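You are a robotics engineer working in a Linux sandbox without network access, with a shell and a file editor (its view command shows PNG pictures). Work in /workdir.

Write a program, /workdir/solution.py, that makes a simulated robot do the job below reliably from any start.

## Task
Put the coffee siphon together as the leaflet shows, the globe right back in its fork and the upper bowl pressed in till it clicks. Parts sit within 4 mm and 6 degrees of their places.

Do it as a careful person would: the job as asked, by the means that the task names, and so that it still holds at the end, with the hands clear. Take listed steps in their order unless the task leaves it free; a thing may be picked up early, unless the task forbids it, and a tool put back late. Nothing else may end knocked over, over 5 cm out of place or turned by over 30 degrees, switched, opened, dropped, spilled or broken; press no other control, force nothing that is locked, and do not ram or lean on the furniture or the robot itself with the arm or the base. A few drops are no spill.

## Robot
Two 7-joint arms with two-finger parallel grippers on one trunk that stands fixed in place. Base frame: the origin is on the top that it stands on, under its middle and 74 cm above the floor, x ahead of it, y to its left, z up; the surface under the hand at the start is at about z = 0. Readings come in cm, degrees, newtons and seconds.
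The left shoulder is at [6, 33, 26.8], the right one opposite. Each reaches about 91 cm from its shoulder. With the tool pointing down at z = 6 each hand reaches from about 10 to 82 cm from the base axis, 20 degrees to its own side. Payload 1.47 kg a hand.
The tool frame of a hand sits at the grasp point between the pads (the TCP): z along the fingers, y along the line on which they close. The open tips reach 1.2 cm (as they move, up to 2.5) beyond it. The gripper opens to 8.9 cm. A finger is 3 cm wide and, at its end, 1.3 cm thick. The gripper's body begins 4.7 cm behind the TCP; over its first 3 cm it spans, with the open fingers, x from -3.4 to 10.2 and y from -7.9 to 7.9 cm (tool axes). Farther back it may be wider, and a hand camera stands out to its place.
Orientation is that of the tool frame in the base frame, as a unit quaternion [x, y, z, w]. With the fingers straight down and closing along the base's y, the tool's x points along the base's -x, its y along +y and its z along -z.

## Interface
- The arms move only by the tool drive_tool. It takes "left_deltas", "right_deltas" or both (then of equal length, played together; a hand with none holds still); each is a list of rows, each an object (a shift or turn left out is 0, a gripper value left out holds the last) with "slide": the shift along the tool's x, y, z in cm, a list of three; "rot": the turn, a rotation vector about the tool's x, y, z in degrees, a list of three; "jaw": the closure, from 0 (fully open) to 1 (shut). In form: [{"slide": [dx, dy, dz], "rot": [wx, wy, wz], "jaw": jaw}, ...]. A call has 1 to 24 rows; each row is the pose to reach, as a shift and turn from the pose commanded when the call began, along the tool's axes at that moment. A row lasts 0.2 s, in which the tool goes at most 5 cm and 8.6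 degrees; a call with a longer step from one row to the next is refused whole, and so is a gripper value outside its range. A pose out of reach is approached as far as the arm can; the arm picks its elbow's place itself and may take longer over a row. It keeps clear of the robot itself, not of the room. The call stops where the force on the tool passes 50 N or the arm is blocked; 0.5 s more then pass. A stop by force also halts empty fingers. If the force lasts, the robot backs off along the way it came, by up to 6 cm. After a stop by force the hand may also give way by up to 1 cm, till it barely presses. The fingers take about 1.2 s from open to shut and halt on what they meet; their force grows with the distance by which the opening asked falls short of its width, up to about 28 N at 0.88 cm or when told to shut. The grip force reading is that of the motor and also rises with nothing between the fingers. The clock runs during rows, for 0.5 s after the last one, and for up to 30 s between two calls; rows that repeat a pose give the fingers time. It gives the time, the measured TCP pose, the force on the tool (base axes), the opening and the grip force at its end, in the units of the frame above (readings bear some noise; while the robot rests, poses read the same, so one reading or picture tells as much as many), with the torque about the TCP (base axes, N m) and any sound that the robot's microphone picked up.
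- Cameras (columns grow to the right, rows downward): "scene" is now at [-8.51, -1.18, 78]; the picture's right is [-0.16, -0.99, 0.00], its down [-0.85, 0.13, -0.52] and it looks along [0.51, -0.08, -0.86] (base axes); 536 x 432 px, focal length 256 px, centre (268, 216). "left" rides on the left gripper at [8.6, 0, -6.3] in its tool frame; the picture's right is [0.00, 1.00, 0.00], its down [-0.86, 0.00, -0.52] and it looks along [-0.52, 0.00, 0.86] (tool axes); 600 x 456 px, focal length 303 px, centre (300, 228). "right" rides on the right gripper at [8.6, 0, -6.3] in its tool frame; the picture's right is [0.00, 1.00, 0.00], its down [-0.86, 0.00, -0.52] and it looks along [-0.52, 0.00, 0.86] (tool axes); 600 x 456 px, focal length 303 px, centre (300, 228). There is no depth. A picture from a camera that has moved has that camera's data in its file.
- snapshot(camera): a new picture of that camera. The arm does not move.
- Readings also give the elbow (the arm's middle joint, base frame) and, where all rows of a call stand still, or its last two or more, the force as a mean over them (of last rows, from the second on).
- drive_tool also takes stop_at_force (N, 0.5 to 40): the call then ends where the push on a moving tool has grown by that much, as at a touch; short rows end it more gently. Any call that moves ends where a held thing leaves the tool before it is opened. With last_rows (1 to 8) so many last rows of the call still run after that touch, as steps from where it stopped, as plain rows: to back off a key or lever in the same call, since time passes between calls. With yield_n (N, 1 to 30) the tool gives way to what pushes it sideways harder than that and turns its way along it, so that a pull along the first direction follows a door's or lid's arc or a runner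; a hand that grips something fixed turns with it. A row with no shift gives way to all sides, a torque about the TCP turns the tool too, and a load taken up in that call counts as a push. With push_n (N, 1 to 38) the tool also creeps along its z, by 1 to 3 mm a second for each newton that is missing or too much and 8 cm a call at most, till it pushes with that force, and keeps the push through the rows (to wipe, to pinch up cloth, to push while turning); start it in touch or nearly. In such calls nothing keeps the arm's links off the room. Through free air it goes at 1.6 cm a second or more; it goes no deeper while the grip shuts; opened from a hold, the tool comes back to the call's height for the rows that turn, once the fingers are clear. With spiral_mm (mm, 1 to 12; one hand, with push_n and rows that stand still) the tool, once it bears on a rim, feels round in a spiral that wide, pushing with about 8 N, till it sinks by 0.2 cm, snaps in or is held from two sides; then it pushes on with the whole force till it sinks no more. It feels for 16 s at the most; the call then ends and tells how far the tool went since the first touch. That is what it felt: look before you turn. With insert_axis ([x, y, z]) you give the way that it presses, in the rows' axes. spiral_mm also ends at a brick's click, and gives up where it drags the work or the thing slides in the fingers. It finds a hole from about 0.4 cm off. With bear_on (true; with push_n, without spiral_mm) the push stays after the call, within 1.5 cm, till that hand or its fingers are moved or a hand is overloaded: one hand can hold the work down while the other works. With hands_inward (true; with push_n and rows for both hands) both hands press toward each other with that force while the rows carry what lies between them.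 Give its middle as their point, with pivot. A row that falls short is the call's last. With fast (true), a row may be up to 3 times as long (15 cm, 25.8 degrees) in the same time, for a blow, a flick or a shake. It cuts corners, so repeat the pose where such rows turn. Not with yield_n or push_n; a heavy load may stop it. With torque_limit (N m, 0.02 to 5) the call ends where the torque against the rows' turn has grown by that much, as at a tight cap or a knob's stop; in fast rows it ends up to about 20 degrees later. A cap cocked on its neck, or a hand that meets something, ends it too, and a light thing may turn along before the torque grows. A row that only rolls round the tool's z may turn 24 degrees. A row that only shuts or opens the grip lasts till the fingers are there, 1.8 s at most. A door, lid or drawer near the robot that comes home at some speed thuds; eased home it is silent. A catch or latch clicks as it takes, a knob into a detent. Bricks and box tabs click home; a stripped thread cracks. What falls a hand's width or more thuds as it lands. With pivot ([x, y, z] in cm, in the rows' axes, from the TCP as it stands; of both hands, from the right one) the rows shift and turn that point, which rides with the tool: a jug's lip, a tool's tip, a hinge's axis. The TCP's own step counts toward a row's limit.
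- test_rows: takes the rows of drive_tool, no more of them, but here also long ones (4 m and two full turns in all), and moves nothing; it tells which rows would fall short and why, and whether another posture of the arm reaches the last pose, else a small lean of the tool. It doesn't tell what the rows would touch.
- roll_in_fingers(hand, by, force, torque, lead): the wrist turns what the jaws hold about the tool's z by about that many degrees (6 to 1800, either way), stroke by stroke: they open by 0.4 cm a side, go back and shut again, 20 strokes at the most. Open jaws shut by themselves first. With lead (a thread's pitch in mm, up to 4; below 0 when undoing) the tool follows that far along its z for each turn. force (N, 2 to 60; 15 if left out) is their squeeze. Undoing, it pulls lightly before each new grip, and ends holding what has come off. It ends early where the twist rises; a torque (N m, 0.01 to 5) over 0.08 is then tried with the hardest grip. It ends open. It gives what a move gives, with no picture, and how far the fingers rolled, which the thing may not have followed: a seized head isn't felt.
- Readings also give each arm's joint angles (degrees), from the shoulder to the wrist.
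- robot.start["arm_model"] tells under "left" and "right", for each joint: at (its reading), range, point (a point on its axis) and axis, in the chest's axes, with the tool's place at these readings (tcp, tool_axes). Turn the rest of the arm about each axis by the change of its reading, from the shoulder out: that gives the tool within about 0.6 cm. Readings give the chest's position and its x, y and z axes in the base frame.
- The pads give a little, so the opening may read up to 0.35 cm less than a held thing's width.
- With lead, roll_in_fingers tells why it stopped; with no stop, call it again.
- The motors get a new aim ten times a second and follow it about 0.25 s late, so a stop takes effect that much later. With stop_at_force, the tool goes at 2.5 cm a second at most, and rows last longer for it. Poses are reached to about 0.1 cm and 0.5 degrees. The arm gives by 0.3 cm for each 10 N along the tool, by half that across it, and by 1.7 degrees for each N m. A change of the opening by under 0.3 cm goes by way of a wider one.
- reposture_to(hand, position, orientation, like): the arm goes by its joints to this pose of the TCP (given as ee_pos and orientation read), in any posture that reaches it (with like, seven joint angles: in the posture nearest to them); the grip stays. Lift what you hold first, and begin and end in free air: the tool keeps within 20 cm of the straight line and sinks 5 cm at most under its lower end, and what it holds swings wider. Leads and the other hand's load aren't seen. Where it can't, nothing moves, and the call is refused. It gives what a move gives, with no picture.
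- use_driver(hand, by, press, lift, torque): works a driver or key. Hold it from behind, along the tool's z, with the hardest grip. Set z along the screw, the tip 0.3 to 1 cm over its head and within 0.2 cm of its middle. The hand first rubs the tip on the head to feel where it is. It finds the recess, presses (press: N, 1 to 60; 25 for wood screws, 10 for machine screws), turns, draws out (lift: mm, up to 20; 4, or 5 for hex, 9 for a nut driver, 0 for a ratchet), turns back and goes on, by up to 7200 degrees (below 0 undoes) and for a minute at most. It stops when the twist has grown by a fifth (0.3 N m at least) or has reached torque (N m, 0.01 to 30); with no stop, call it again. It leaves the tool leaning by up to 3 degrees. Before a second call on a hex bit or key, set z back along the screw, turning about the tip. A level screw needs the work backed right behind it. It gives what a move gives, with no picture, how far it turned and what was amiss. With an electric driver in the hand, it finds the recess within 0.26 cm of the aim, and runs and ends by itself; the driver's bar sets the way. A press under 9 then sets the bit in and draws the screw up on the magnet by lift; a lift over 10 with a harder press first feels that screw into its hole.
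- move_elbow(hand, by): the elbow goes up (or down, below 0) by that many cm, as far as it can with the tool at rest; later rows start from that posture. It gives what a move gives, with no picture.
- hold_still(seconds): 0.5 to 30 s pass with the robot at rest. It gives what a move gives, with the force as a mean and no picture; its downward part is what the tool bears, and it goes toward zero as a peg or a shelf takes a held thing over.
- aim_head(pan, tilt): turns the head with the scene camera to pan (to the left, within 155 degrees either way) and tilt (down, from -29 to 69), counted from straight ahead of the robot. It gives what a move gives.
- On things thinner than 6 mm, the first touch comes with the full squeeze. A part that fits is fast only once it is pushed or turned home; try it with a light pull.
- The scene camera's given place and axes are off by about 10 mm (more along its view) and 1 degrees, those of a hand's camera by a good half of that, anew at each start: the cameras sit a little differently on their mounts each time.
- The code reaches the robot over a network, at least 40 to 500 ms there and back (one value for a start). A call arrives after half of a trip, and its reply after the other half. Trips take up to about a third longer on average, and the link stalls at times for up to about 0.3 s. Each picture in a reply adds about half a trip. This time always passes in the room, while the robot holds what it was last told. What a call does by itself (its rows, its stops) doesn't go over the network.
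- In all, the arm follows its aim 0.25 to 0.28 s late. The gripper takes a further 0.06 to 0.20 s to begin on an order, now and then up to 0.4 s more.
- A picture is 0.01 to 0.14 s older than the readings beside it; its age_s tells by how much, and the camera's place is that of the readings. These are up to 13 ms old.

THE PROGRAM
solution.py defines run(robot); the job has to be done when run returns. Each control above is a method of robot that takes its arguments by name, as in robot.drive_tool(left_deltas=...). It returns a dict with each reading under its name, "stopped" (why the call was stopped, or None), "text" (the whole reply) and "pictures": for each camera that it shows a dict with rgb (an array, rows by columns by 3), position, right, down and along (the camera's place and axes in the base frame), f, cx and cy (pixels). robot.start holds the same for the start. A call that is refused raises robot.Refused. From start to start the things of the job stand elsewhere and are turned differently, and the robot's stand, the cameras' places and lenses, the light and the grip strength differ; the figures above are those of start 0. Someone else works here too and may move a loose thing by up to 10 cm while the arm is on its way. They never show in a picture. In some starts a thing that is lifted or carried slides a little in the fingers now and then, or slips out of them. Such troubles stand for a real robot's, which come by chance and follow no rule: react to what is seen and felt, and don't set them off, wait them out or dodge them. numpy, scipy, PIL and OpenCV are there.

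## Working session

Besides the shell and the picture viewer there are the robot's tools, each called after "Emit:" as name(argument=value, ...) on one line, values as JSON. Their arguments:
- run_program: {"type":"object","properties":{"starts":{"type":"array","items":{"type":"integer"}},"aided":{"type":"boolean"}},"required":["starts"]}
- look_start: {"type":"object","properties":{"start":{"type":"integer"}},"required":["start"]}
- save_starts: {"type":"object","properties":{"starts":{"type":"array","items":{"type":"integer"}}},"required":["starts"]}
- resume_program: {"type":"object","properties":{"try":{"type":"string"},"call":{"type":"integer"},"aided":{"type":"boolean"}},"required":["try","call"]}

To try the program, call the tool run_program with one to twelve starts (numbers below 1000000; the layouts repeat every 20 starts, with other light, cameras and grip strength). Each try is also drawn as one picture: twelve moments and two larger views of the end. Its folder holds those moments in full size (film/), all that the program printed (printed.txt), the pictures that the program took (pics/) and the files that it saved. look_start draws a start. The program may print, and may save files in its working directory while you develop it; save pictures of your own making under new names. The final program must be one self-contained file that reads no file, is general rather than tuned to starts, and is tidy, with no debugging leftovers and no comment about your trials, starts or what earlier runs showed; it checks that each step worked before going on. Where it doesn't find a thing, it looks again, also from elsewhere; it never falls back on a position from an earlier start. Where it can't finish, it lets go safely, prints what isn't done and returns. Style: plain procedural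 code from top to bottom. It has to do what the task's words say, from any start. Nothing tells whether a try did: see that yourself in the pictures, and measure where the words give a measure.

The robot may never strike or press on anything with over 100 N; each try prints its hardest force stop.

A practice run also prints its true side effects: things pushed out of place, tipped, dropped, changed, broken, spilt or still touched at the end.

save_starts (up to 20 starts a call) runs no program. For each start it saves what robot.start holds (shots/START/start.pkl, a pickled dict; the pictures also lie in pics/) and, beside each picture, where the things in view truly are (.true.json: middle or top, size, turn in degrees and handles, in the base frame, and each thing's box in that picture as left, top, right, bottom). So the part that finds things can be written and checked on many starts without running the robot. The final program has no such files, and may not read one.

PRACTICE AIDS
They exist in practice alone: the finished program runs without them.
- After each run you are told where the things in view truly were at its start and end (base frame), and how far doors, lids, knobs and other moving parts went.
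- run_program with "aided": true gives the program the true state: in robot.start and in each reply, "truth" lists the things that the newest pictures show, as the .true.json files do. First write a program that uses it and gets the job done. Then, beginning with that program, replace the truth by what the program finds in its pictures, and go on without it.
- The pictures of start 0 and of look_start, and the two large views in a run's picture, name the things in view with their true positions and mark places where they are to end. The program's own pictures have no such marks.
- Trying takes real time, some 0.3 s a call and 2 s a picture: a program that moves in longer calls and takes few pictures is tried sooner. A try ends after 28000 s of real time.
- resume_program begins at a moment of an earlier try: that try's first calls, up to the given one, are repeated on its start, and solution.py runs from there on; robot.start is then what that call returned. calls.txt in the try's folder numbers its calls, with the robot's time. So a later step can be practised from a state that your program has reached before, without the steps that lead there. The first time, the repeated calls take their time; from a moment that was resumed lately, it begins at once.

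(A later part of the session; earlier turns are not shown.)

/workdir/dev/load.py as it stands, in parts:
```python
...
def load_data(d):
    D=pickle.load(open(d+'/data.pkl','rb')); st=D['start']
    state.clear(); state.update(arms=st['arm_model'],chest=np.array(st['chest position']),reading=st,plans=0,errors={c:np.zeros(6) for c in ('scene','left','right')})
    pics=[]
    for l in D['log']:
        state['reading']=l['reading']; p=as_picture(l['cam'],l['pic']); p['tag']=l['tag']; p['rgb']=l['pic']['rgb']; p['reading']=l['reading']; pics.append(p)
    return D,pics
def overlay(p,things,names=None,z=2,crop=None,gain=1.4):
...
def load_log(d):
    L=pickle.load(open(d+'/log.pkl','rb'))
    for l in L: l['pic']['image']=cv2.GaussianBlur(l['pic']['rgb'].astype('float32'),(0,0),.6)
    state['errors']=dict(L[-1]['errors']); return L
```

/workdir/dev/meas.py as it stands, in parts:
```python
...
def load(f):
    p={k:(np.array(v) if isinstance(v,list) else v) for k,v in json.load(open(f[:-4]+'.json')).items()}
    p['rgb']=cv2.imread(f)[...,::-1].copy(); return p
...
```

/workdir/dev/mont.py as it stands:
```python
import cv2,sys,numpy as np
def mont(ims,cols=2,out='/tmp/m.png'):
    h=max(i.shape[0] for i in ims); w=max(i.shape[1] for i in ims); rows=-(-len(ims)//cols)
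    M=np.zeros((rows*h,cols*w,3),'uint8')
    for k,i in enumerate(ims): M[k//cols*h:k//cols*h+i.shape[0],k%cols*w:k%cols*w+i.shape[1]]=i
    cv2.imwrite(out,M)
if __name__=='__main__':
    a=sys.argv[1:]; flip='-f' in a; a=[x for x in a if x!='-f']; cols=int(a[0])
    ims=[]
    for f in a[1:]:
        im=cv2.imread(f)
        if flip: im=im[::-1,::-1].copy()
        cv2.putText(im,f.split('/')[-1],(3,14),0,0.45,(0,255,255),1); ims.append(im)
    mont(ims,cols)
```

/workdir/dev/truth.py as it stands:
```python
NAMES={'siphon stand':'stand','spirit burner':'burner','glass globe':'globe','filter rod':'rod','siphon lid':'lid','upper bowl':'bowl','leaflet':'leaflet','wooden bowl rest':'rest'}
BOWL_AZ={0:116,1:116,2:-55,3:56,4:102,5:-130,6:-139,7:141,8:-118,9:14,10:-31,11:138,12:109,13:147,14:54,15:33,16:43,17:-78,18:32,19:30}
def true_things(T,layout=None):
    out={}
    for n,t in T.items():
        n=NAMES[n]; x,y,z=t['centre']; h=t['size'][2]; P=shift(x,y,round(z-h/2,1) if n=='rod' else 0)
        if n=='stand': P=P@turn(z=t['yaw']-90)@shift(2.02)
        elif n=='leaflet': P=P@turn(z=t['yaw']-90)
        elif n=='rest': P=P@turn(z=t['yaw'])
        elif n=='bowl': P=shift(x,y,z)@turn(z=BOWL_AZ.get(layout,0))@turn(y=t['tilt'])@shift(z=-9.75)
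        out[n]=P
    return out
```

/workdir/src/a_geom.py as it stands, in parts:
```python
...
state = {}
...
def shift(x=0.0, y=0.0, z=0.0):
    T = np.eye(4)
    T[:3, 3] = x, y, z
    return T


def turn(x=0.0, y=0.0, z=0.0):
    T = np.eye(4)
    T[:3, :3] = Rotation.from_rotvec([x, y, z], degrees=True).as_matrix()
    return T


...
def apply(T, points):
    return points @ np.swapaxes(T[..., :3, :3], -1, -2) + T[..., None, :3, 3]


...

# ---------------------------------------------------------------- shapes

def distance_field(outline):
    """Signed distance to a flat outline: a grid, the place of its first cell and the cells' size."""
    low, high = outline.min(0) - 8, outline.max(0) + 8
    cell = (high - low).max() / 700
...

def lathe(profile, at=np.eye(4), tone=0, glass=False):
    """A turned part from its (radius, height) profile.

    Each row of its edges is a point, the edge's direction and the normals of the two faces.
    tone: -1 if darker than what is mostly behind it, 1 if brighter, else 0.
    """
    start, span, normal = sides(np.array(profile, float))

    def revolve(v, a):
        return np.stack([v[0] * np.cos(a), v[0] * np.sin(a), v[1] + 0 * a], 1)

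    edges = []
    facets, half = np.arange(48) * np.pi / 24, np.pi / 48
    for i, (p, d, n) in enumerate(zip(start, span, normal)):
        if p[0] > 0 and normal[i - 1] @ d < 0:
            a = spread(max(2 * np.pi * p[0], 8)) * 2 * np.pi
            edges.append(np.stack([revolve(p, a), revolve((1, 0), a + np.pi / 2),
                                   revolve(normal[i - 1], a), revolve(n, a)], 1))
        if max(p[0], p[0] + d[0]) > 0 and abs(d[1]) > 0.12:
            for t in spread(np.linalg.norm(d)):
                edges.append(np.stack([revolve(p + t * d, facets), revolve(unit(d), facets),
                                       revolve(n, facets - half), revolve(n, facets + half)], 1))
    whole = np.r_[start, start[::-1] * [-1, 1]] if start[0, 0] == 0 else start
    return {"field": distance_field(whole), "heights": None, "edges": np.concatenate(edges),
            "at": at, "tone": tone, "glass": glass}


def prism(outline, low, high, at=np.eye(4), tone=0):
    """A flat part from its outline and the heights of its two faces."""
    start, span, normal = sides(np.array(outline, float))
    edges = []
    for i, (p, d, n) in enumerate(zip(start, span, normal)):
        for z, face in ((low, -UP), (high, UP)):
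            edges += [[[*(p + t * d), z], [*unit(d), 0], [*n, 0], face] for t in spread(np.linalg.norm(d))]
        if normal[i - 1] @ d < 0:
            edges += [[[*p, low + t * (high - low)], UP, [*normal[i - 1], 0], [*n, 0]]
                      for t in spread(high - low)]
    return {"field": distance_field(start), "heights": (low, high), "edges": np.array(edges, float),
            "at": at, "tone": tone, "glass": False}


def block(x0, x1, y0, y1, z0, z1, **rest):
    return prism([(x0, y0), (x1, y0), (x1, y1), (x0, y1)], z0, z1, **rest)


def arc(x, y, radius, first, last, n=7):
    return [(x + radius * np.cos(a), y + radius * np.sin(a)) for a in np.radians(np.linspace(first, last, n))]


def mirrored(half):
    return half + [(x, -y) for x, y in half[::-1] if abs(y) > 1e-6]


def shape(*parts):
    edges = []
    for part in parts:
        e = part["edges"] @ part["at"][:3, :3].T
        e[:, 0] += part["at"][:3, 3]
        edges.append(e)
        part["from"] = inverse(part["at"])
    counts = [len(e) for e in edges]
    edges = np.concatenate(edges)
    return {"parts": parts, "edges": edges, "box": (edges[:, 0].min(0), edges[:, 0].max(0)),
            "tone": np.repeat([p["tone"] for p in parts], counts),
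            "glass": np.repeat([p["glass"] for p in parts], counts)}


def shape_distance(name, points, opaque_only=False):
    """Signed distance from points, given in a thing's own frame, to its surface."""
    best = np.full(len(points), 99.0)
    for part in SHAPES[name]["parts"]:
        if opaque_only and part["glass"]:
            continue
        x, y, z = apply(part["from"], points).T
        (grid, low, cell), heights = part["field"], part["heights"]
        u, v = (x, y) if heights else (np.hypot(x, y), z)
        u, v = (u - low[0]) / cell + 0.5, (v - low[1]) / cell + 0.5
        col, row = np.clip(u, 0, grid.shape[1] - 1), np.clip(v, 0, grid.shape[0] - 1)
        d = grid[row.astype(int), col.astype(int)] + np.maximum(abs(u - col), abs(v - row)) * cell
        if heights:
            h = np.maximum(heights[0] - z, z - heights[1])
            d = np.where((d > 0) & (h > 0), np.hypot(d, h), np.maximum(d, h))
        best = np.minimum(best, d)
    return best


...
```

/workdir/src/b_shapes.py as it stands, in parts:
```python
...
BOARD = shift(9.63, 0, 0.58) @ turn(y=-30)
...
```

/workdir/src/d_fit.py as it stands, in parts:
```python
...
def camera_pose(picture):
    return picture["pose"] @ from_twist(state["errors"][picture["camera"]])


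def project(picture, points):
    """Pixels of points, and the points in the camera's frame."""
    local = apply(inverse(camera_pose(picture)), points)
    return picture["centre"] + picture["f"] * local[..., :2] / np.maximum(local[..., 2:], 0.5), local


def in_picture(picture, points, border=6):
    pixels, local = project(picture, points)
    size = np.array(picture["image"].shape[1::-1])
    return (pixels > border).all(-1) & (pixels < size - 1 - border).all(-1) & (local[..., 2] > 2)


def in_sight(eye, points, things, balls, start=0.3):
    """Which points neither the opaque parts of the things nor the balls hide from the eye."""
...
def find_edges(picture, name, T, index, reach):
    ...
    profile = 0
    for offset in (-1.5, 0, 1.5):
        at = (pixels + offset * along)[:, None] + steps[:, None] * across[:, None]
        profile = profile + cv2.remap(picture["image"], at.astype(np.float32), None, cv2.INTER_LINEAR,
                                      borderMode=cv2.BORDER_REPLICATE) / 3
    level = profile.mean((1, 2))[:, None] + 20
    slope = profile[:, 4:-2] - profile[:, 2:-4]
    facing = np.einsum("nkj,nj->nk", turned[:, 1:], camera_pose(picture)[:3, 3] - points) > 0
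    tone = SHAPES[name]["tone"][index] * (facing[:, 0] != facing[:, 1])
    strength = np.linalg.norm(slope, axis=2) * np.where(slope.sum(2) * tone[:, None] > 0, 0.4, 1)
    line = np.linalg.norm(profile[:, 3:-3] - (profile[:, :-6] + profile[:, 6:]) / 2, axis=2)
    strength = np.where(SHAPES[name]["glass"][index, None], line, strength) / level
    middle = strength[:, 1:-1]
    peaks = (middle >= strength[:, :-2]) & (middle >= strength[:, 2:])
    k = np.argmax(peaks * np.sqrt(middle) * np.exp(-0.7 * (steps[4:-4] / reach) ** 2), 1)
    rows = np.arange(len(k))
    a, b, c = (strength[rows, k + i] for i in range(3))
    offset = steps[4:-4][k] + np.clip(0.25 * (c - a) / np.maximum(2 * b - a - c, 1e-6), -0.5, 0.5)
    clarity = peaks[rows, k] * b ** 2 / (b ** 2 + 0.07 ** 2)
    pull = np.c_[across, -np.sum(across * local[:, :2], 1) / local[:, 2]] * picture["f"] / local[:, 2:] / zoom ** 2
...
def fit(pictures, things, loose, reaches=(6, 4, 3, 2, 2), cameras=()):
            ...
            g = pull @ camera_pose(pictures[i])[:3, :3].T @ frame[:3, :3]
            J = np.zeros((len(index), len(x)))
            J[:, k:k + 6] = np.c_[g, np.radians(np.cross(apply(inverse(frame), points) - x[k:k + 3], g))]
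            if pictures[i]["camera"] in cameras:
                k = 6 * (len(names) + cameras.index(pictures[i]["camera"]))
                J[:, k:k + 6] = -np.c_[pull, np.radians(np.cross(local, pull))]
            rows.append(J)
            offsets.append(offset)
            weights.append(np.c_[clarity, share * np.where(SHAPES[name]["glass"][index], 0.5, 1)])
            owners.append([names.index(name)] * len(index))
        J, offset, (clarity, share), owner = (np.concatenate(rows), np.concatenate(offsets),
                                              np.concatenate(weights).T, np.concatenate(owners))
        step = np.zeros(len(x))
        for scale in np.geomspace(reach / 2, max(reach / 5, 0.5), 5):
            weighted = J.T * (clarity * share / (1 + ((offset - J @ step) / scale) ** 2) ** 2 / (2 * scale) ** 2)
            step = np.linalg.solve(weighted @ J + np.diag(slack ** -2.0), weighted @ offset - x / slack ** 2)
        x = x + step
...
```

```bash
cd /workdir; cut -c1-250 runs/014_start17/printed.txt | grep -v '^\[[0-9]*\]   w\| dq' | sed -n 30,50p | cut -c1-200; python3 - <<'E'
exec(open('/workdir/dev/load.py').read())
L=load_log('runs/014_start17')
for i,l in enumerate(L):
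    g=l['truth'].get('globe'); 
    if 14<i<32: print(i,l['reading']['time_s'],l['pic']['camera'],g['centre'],g['tilt'],g['yaw'],l['reading']['right_gripper_width'])
mont([cv2.resize(L[i]['pic']['rgb'][...,::-1],None,fx=.8,fy=.8,interpolation=cv2.INTER_AREA) for i in (19,20,21,23,28,29)],3)
E
```

```text
[267]  result {'globe': (0.17133947951453038, 367)} [-0.19 -0.04 -0.16  0.34  0.52  0.  ] globe err [-14.81   3.32   8.68] tilt 0.6/102 [48.3, -19.4, 3.6]
[283] CHECKPOINT 143 bowl [52.3, 0.5, 2.5]
[283] take bowl right cost 1.9 tilt 75 width 8.44 2 bowl err [-0.05  0.15  0.01] tilt 78.9/79
[298]  seen {'bowl': (0.6958801114180092, 192)} [ 0.01 -0.05 -0.07 -0.59 -0.28  0.12] bowl err [-0.02  0.23  0.03] tilt 78.6/79
[305]  seen {'bowl': (0.7053200641780524, 358)} [ 0.    0.03  0.    0.2   0.03 -0.04] bowl err [-0.02  0.23  0.02] tilt 78.6/79
[310]  shut w 5.93 gf 27.7 F [0.1, -0.4, -0.1] M [0.01, 0.02, 0.02] lag [-0.01 -0.01 -0.01  0.18 -0.02 -0.05] stop None []
[317]  lifted w 5.93 gf 27.4 F [-0.8, 0.7, -1.1] M [-0.02, -0.02, -0.01] lag [ 0.15 -0.08 -0.09  0.2  -0.18 -0.05] stop None []
[319] put bowl cost 0.7 spin 30 3
[325]  there w 5.89 gf 26.6 F [0.1, -0.5, -0.6] M [-0.05, -0.04, 0.0] lag [ 0.05 -0.06  0.03 -0.04  0.14  0.05] stop None []
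[346]  held {'bowl': (0.7116066041706604, 551), 'globe': (0.21004979309177002, 321)} slip [ 0.07  0.   -0.12  0.01  1.07 -0.02] bowl err [-0.   -0.03 -0.09] tilt 1.3/1 [-0.   -0.03 -0.17  0.    0.   -
[357]  before w 5.89 gf 26.6 F [0.1, 0.0, -1.1] M [-0.01, 0.0, 0.01] lag [ 0.   -0.    0.06 -0.09 -0.1   0.09] stop None []
[361]  held {'bowl': (0.824458677933888, 119), 'globe': (0.4828547872141407, 80)} slip [-0.12 -0.03  0.09  0.01  0.54 -0.01] bowl err [ 0.01  0.02 -0.17] tilt 1.0/1 [-0.   -0.08  0.19  0.    0.   -0. 
[367]  down w 5.89 gf 26.5 F [0.8, 0.0, -1.7] M [0.01, -0.01, -0.02] lag [ 0.05 -0.04  0.01 -0.18 -0.14  0.23] stop None [] [ 0.43 -0.04  0.13 -0.18 -0.14  0.23]
[368]   press w 5.89 gf 26.5 F [-0.1, 0.6, -0.1] M [0.0, -0.01, -0.01] lag [-0.03 -0.05  0.   -0.18 -0.14  0.23] stop None [] -0.5668804854752594
[369]   press w 5.89 gf 26.2 F [-0.2, -0.8, -0.9] M [0.04, 0.0, -0.02] lag [-0.02 -0.02  0.02 -0.06 -0.12  0.13] stop None [] -0.7868804854752582
[370]   press w 5.89 gf 26.8 F [0.3, -0.2, -1.3] M [-0.02, -0.01, 0.0] lag [-0.04 -0.04  0.01 -0.18 -0.14  0.23] stop None [] -0.966880485475258
[371]   press w 5.89 gf 26.1 F [0.0, 0.6, -0.3] M [0.02, -0.01, -0.01] lag [-0.02 -0.05  0.   -0.22 -0.09  0.18] stop None [] -1.1768804854752588
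[372]   press w 5.89 gf 26.7 F [0.3, 0.8, -1.4] M [-0.01, 0.01, 0.0] lag [-0.03 -0.01  0.02 -0.22 -0.09  0.18] stop None [] -1.376880485475258
[374]   press w 5.89 gf 26.4 F [-0.1, -0.5, 2.9] M [0.02, -0.05, -0.01] lag [-0.2   0.01 -0.04 -0.11 -0.19  0.17] stop None [] -1.3968804854752577
[375]   press w 5.89 gf 26.6 F [-2.5, -1.1, 12.1] M [-0.1, -0.17, -0.01] lag [-0.38  0.   -0.1  -0.12 -0.33  0.27] stop None [] -1.4068804854752592
[376]   press w 5.89 gf 26.6 F [-1.4, -1.0, 16.7] M [-0.12, -0.22, -0.01] lag [-0.57 -0.02 -0.17 -0.09 -0.55  0.53] stop None [] -1.4068804854752592
15 150.5 left [47.7, -30.3, 5.6] 0 -61.0 4.84
16 158.1 right [47.7, -30.3, 5.6] 0 -61.0 5.74
17 160.2 left [47.7, -30.3, 5.6] 0 -61.0 5.74
18 188.3 right [47.7, -30.3, 5.6] 0 -61.0 7.56
19 194.7 right [47.7, -30.3, 5.6] 0 -61.0 7.56
20 208.1 right [48.3, -19.4, 3.6] 102 13.0 0.0
21 218.7 right [48.3, -19.4, 3.6] 102 13.0 0.0
22 229.8 left [48.3, -19.4, 3.6] 102 13.0 0.0
23 241.8 left [48.3, -19.4, 3.6] 102 13.0 0.0
24 249.5 right [48.3, -19.4, 3.6] 102 13.0 0.0
25 251.8 left [48.3, -19.4, 3.6] 102 13.0 0.0
26 257.2 left [48.3, -19.4, 3.6] 102 13.0 0.0
27 265.0 right [48.3, -19.4, 3.6] 102 13.0 5.77
28 267.2 left [48.3, -19.4, 3.6] 102 13.0 5.77
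29 298.3 right [48.3, -19.4, 3.6] 102 13.0 8.45
30 304.8 right [48.3, -19.4, 3.6] 102 13.0 8.45
31 318.6 right [48.3, -19.4, 3.6] 102 13.0 5.93
```

View /tmp/m.png

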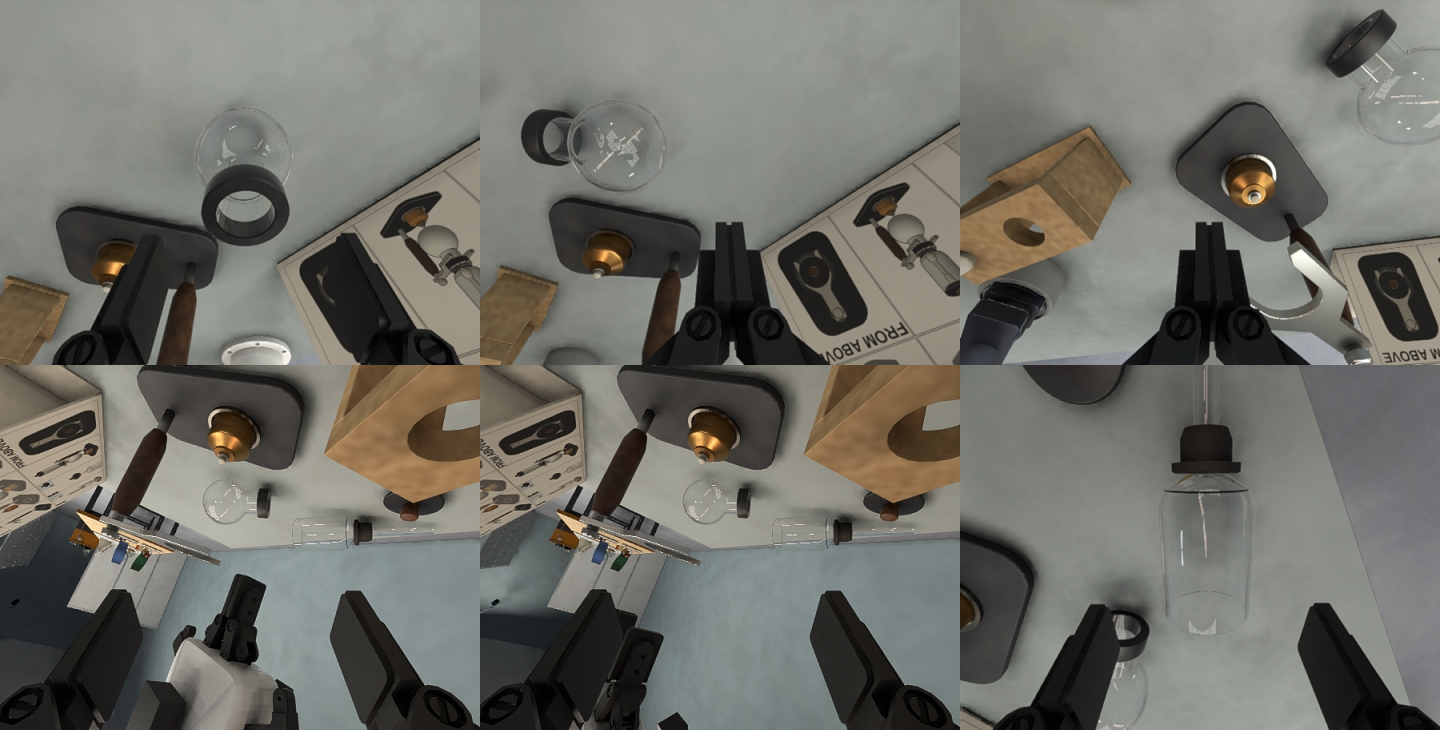

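```bash
cd /workdir; grep -n ' 19[5-9]\.\| 20[0-9]\.' runs/014_start17/calls.txt; cat > solution.py <<'E'
def run(robot):
    print(robot.start['text'][:200], list(robot.start)[:30])
    for k in range(9):
        r=robot.drive_tool(right_deltas=[{'slide':[0,0,-.5]},{'slide':[0,0,-1]}])
        s=robot.snapshot(camera='right')
        g=[t for t in s['truth'] if 'globe' in t['name']]
        print(k,r['time_s'],r['right_ee_pos'],r['right_gripper_width'],r['right_grip_force'],r['stopped'],[(t['centre'],t['tilt']) for t in g],[l for l in r['text'].split('\n') if 'sound' in l or 'hear' in l])
E
```

```text
99:99 195.2 s snapshot
100:100 197.9 s drive_tool
101:101 200.4 s drive_tool
102:102 204.7 s drive_tool
103:103 206.7 s hold_still
104:104 208.1 s hold_still
105:105 208.7 s snapshot
```

Emit:
resume_program(try="runs/014_start17", call=101, aided=true)

```text
start 17: the program ran to its end; ended at 213 s after 18 calls; force stops 0; side effects: none; picture: runs/015_start17/film.png
truly, at the start (base frame, cm): siphon stand middle [33.0, -18.0, 8.9], turned 169.0 degrees; spirit burner middle [60.4, -25.8, 2.3], turned -74.0 degrees; glass globe middle [47.7, -30.3, 5.6], turned -61.0 degrees; filter rod middle [16.1, 4.3, 12.1], turned 149.0 degrees; siphon lid middle [43.4, 5.0, 1.6], turned -141.0 degrees; upper bowl middle [52.3, 0.5, 2.5], turned 12.0 degrees; leaflet middle [38.4, -56.5, 13.3], turned 134.0 degrees; wooden bowl rest middle [19.9, 2.0, 5.2], turned 149.0 degrees
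truly, at the end (base frame, cm): siphon stand middle [33.0, -18.0, 8.9], turned 169.0 degrees; spirit burner middle [33.4, -16.0, 3.7], turned 17.0 degrees; glass globe middle [47.8, -30.3, 5.6], turned -60.0 degrees; filter rod middle [16.1, 4.3, 12.1], turned 149.0 degrees; siphon lid middle [43.4, 5.0, 1.6], turned -141.0 degrees; upper bowl middle [52.3, 0.5, 2.5], turned 12.0 degrees; leaflet middle [38.4, -56.5, 13.3], turned 134.0 degrees
time_s: 194.2
left_ee_pos: [22.06, 61.97, 45.96]
left_orientation: [0.866, 0.499, 0.002, -0.001]
left_force: [-0.1, 0.0, 0.5]
left_mean force: [-0.07, -0.04, -0.09]
left_moment: [0.0, 0.0, 0.01]
left_ ['stopped', 'text', 'time_s', 'left_ee_pos', 'left_orientation', 'left_force', 'left_mean force', 'left_moment', 'left_gripper_width', 'left_grip_force', 'left_joint angles', 'left_elbow', 'right_ee_pos', 'right_orientation', 'right_force', 'right_mean force', 'right_moment', 'right_gripper_width', 'right_grip_force', 'right_joint angles', 'right_elbow', "right joints allow a turn about the tool's z of", 'chest position', 'chest axes', 'head pan, tilt', 'truth', 'pictures', 'arm_model']
0 195.6 [47.77, -30.31, 13.26] 4.95 27.0 None [([47.7, -30.3, 6.6], 0)] []
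1 197.5 [47.78, -30.43, 14.2] 4.95 26.8 None [([47.7, -30.4, 7.5], 0)] []
2 199.5 [47.76, -30.29, 15.18] 4.95 0.2 None [([48.2, -30.3, 5.7], 4)] []
3 201.4 [47.76, -30.29, 15.16] 0.02 19.5 stopped in row 1 (right hand): the held thing left the tool; the commanded pose is now the measured one [([47.8, -30.3, 5.6], 0)] []
4 203.4 [47.78, -30.31, 16.23] 0.02 18.4 None [([47.8, -30.3, 5.6], 0)] []
5 205.4 [47.86, -30.31, 17.17] 0.02 19.2 None [([47.8, -30.3, 5.6], 0)] []
6 207.4 [47.77, -30.3, 18.15] 0.02 18.2 None [([47.8, -30.3, 5.6], 0)] []
7 209.6 [47.77, -30.32, 19.22] 0.02 18.8 None [([47.8, -30.3, 5.6], 0)] []
8 211.6 [47.76, -30.32, 20.22] 0.02 19.0 None [([47.8, -30.3, 5.6], 0)] []
```

```bash
cd /workdir; cat > /tmp/v.py <<'E'
exec(open('/workdir/dev/load.py').read())
REF=pickle.load(open('dev/ref.pkl','rb'))
rng=np.random.default_rng(0)
def disc(r0,r1,z,n=40): a=rng.uniform(0,7,n); r=rng.uniform(r0,r1,n); return np.c_[r*np.cos(a),r*np.sin(a),0*a+z]
S={'base':('stand',disc(3.6,5.5,1.4)),'collar':('globe',disc(1.85,2.25,11.2)),'lid':('lid',disc(1.3,2.7,1.2)),'burner':('burner',disc(1.5,2.2,3)),'wood':('rest',np.c_[rng.uniform(0,3,40),rng.uniform(-3,3,40),np.full(40,10.4)]),
 'plug':('bowl',np.c_[np.zeros((9,2)),np.linspace(8.3,9.8,9)]),'rod':('rod',np.c_[np.zeros((9,2)),np.linspace(7,12,9)]),'paper':('leaflet',apply(BOARD,np.c_[np.zeros(200),rng.uniform(-20,20,200),rng.uniform(1,29,200)])),'table':('lid',disc(5,7,0)),'floor':(None,np.c_[rng.uniform(70,80,50),rng.uniform(20,40,50),np.zeros(50)])}
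out={k:[] for k in S}
for L in range(20):
    D,pics=load_data(REF[L]['dir']); state['errors']=REF[L]['errors']; th=REF[L]['things']
    for p in pics[:7]:
        g=np.stack(np.meshgrid(np.arange(0,66,2),np.arange(-40,25,2),[0]),-1).reshape(-1,3).astype(float)
        def col(P,st):
            P=P[in_picture(p,P)]; P=P[in_sight(camera_pose(p)[:3,3],P,th if st else {},p['hiding'],st)]
            px=project(p,P)[0].round().astype(int); return p['image'][px[:,1],px[:,0]]
        ref=np.median(col(g,0),0)
        for k,(n,P) in S.items():
            if n and n not in th: continue
            c=col(apply(th[n],P) if n else P,2 if k in('plug','rod') else .3)/ref
            if len(c)>3: c=np.median(c,0); out[k].append([c.mean(),(c[0]-c[2])/c.sum(),(2*c[1]-c[0]-c[2])/c.sum()])
for k,v in out.items():
    v=np.array(v); print(f'{k:7s}',len(v),*[np.percentile(v[:,i]*s,[2,10,50,90,98]) for i,s in enumerate((1,10,10))])
ims=[]
for L in (7,18,19,11,13,9):
    D,pics=load_data(REF[L]['dir']); ims.append(cv2.resize(pics[0]['rgb'][...,::-1],None,fx=.9,fy=.9,interpolation=cv2.INTER_AREA))
mont(ims,3)
E
python3 /tmp/v.py
```

```text
base    120 [0.34 0.41 0.51 0.62 0.67] [-0.14 -0.1   0.03  0.21  0.28] [-0.32 -0.26 -0.18 -0.08  0.02]
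collar  112 [0.35 0.42 0.56 0.73 0.92] [-0.21 -0.16 -0.03  0.18  0.29] [-0.25 -0.22 -0.14 -0.03  0.01]
lid     121 [0.29 0.35 0.48 0.62 0.66] [-0.04  0.04  0.24  0.41  0.52] [-0.54 -0.42 -0.25 -0.12 -0.05]
burner  121 [0.38 0.42 0.49 0.76 0.93] [0.8  1.48 2.67 3.05 3.27] [-0.23 -0.1   0.15  0.39  0.74]
wood    112 [0.74 0.86 0.94 1.02 1.08] [1.59 1.67 1.76 1.84 1.91] [-0.09 -0.06  0.01  0.09  0.19]
plug    119 [0.27 0.31 0.37 0.42 0.51] [-0.02  0.15  0.4   0.57  0.7 ] [-0.4  -0.36 -0.27 -0.11 -0.02]
rod     95 [0.77 0.81 1.02 1.14 1.25] [0.17 0.22 0.37 0.49 0.6 ] [-0.14 -0.08  0.    0.09  0.23]
paper   81 [0.73 1.02 1.14 1.26 1.32] [0.25 0.29 0.38 0.47 0.5 ] [-0.12 -0.09 -0.05  0.05  0.15]
table   125 [0.8  0.97 1.1  1.17 1.23] [-0.11 -0.07 -0.02  0.04  0.08] [-0.04 -0.02  0.01  0.07  0.17]
floor   90 [0.68 0.76 0.87 1.07 1.3 ] [-0.31 -0.28 -0.19 -0.1   0.11] [-0.37 -0.34 -0.29 -0.19  0.03]
```

View /tmp/m.png

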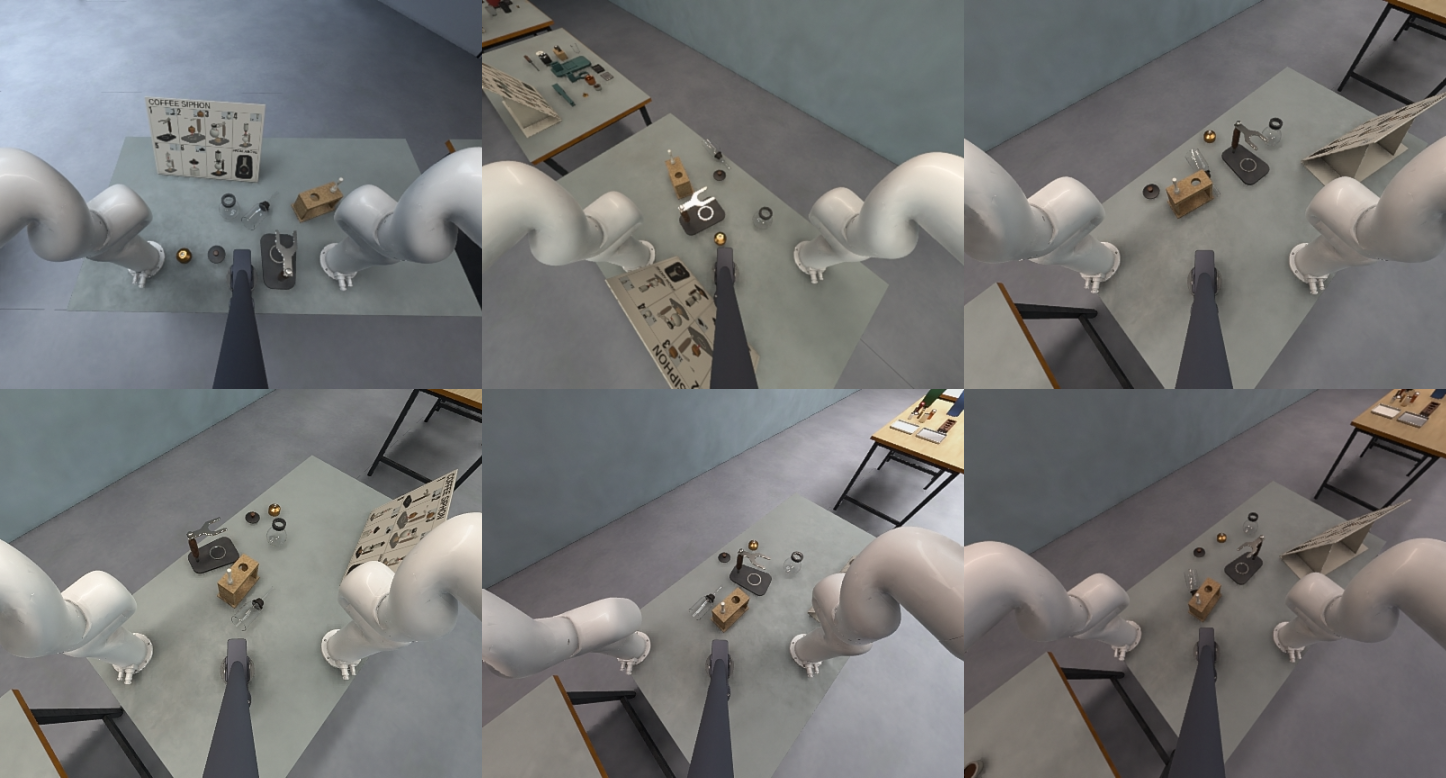

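```bash
cd /workdir; python3 - <<'E'
p='src/a_geom.py'; s=open(p).read()
s=s.replace('''def lathe(profile, at=np.eye(4), tone=0, glass=False):''','''def lathe(profile, colour, at=np.eye(4)):''')
s=s.replace('''    Each row of its edges is a point, the edge's direction and the normals of the two faces.
    tone: -1 if darker than what is mostly behind it, 1 if brighter, else 0.
''','''    Each row of its edges is a point, the edge's direction and the normals of the two faces.
''')
s=s.replace('''"edges": np.concatenate(edges),
            "at": at, "tone": tone, "glass": glass}''','''"edges": np.concatenate(edges),
            "at": at, "colour": colour}''')
s=s.replace('def prism(outline, low, high, at=np.eye(4), tone=0):','def prism(outline, low, high, colour, at=np.eye(4)):')
s=s.replace('''"at": at, "tone": tone, "glass": False}''','''"at": at, "colour": colour}''')
s=s.replace('''def block(x0, x1, y0, y1, z0, z1, **rest):
    return prism([(x0, y0), (x1, y0), (x1, y1), (x0, y1)], z0, z1, **rest)''','''def block(x0, x1, y0, y1, z0, z1, colour, at=np.eye(4)):
    return prism([(x0, y0), (x1, y0), (x1, y1), (x0, y1)], z0, z1, colour, at)''')
s=s.replace('''            "tone": np.repeat([p["tone"] for p in parts], counts),
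            "glass": np.repeat([p["glass"] for p in parts], counts)}''','''            "colour": np.repeat([p["colour"] for p in parts], counts)}''')
s=s.replace('if opaque_only and part["glass"]:','if opaque_only and part["colour"] == GLASS:')
s=s.replace('''# ---------------------------------------------------------------- shapes
''','''# ---------------------------------------------------------------- shapes

DARK, WARM, PALE, GLASS, STEEL = range(5)

''')
open(p,'w').write(s)
p='src/d_fit.py'; s=open(p).read()
s=s.replace('''    tone = SHAPES[name]["tone"][index] * (facing[:, 0] != facing[:, 1])
    strength = np.linalg.norm(slope, axis=2) * np.where(slope.sum(2) * tone[:, None] > 0, 0.4, 1)
''','''    colour = SHAPES[name]["colour"][index, None]
    unlikely = (colour == DARK) & (facing[:, :1] != facing[:, 1:]) & (slope.sum(2) < 0)
    strength = np.linalg.norm(slope, axis=2) * np.where(unlikely, 0.4, 1)
''')
s=s.replace('np.where(SHAPES[name]["glass"][index, None], line, strength)','np.where(colour == GLASS, line, strength)')
s=s.replace('np.where(SHAPES[name]["glass"][index], 0.5, 1)','np.where(SHAPES[name]["colour"][index] == GLASS, 0.5, 1)')
open(p,'w').write(s)
E
cat > src/b_shapes.py <<'E'
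# The stand's frame lies under its ring, with x out of the fork; a part's lies at its lower end.
BASE_TOP, RING_TOP, FORK_TOP, COLLAR_LOW, GLOBE_TOP = 1.4, 1.95, 16.5, 9.7, 11.2
BOWL_SEAT, BOWL_RIM, REST_TOP, LID_SEAT = 9.65, 19.5, 10.4, 0.6
ROD_SEAT, ROD_TOP = 4.5, 12.3
ROD_IN_REST = shift(4.5, 0, REST_TOP - ROD_SEAT)
BOARD = shift(9.63, 0, 0.58) @ turn(y=-30)

SHAPES = {
    "stand": shape(
        prism(mirrored(arc(4.15, 3.22, 3.05, 0, 95) + arc(-8.15, 2.14, 3.05, 95, 180)), 0, BASE_TOP, DARK),
        lathe([(2.7, BASE_TOP), (3.1, BASE_TOP), (3.1, 1.85), (3, RING_TOP), (2.8, RING_TOP), (2.7, 1.85)], STEEL),
        lathe([(0, BASE_TOP), (0.56, BASE_TOP), (0.56, 4.5), (0.85, 4.5), (1.3, 6), (1.3, 13), (0.88, 15), (0.56, 15),
               (0.56, 16.8), (0.85, 16.95), (0.85, 17.4), (0.65, 17.7), (0, 17.7)], STEEL, shift(-8.2)),
        prism(mirrored(arc(0, 0, 1.97, 180, 90) + [(2.65, 1.97), (3.4, 2.3), (3.4, 3), (-1.8, 3), (-4.2, 1.1),
                                                   (-9.45, 1.1)]), FORK_TOP - 0.6, FORK_TOP, STEEL)),
    "burner": shape(
        lathe([(0, 0), (2.4, 0), (2.5, 0.1), (2.5, 2.55), (1.2, 3.45), (1.2, 3.7), (0.6, 3.7), (0.6, 4.15),
               (0.4, 4.15), (0.4, 4.6), (0, 4.6)], WARM)),
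    "globe": shape(
        lathe([(1.65, COLLAR_LOW), (2.46, COLLAR_LOW), (2.46, GLOBE_TOP), (1.65, GLOBE_TOP)], DARK),
        lathe([(0, 0)] + arc(0, 3.8, 3.88, -77, 63, 14) + [(1.76, COLLAR_LOW), (0, COLLAR_LOW)], GLASS)),
    "bowl": shape(
        lathe([(0, 7.75), (1.3, 7.75), (1.55, 8.35), (1.58, BOWL_SEAT), (2.08, BOWL_SEAT), (2.08, 10.2), (0, 10.2)],
              DARK),
        lathe([(0, 0), (0.58, 0), (0.58, 7.75), (0, 7.75)], GLASS),
        lathe([(0, 10.2), (1.2, 10.2), (2.58, 11.25), (2.92, 12.6), (2.92, BOWL_RIM), (0, BOWL_RIM)], GLASS)),
    "rod": shape(
        lathe([(0, 0), (0.3, 0), (0.3, ROD_SEAT), (0.85, 4.7), (1.03, 5.3), (0.72, 6.3), (0.43, 6.8), (0.45, 10),
               (0.67, 10.6), (0.65, 12.1), (0.5, ROD_TOP), (0, ROD_TOP)], PALE)),
    "lid": shape(
        lathe([(0, 0), (2.6, 0), (2.6, LID_SEAT), (3.08, LID_SEAT), (3.08, 1), (0.75, 1.3), (0.75, 1.7),
               (0.9, 1.85), (0.88, 2.95), (0.75, 3.1), (0, 3.1)], DARK)),
    "rest": shape(
        block(-7.6, 7.6, -4, 4, 0, 0.6, WARM), block(-7, 7, -3.2, 3.2, 8.65, REST_TOP, WARM),
        block(-7, -6, -3.2, 3.2, 0.6, 8.65, WARM), block(6, 7, -3.2, 3.2, 0.6, 8.65, WARM)),
    "leaflet": shape(
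        block(-0.2, 0, -21, 21, 0, 30, PALE, BOARD), block(-9.65, 9.65, -21, 21, 0, 0.5, PALE),
        *[prism([(-8.5, 0.5), (9, 0.5), (-2.5, 20)], y - 0.15, y + 0.15, PALE, turn(x=90)) for y in (-14, 14)]),
    "unseen": shape(
        prism(mirrored([(100, 90), (-30, 90), (-30, 34)] + arc(6, 33, 16, 175, -175, 16) + [(-30, 32)]), 0, 27, PALE)),
}


E
python3 - <<'E'
exec(open('/workdir/dev/load.py').read())
L=load_log('runs/014_start17')
ims=[]
idx=[i for i,l in enumerate(L) if l['held'] and l['held'][1] in('rod','lid') and l['pic']['camera']!=l['held'][0]]
print(idx,[L[i]['held'][1] for i in idx])
for i in (idx[0],idx[1],idx[4],idx[5]):
    l=L[i]; n=l['held'][1]; T=l['things'][n]; c=apply(T,np.mean(SHAPES[n]['box'],0)[None])[0]
    ims.append(overlay(l['pic'],{n:T},z=3 if n=='rod' else 4,crop=(c,230 if n=='rod' else 185),gain=1.3))
mont(ims,3)
E
```

```text
[44, 45, 47, 48, 55, 56, 58, 59] ['rod', 'rod', 'rod', 'rod', 'lid', 'lid', 'lid', 'lid']
```

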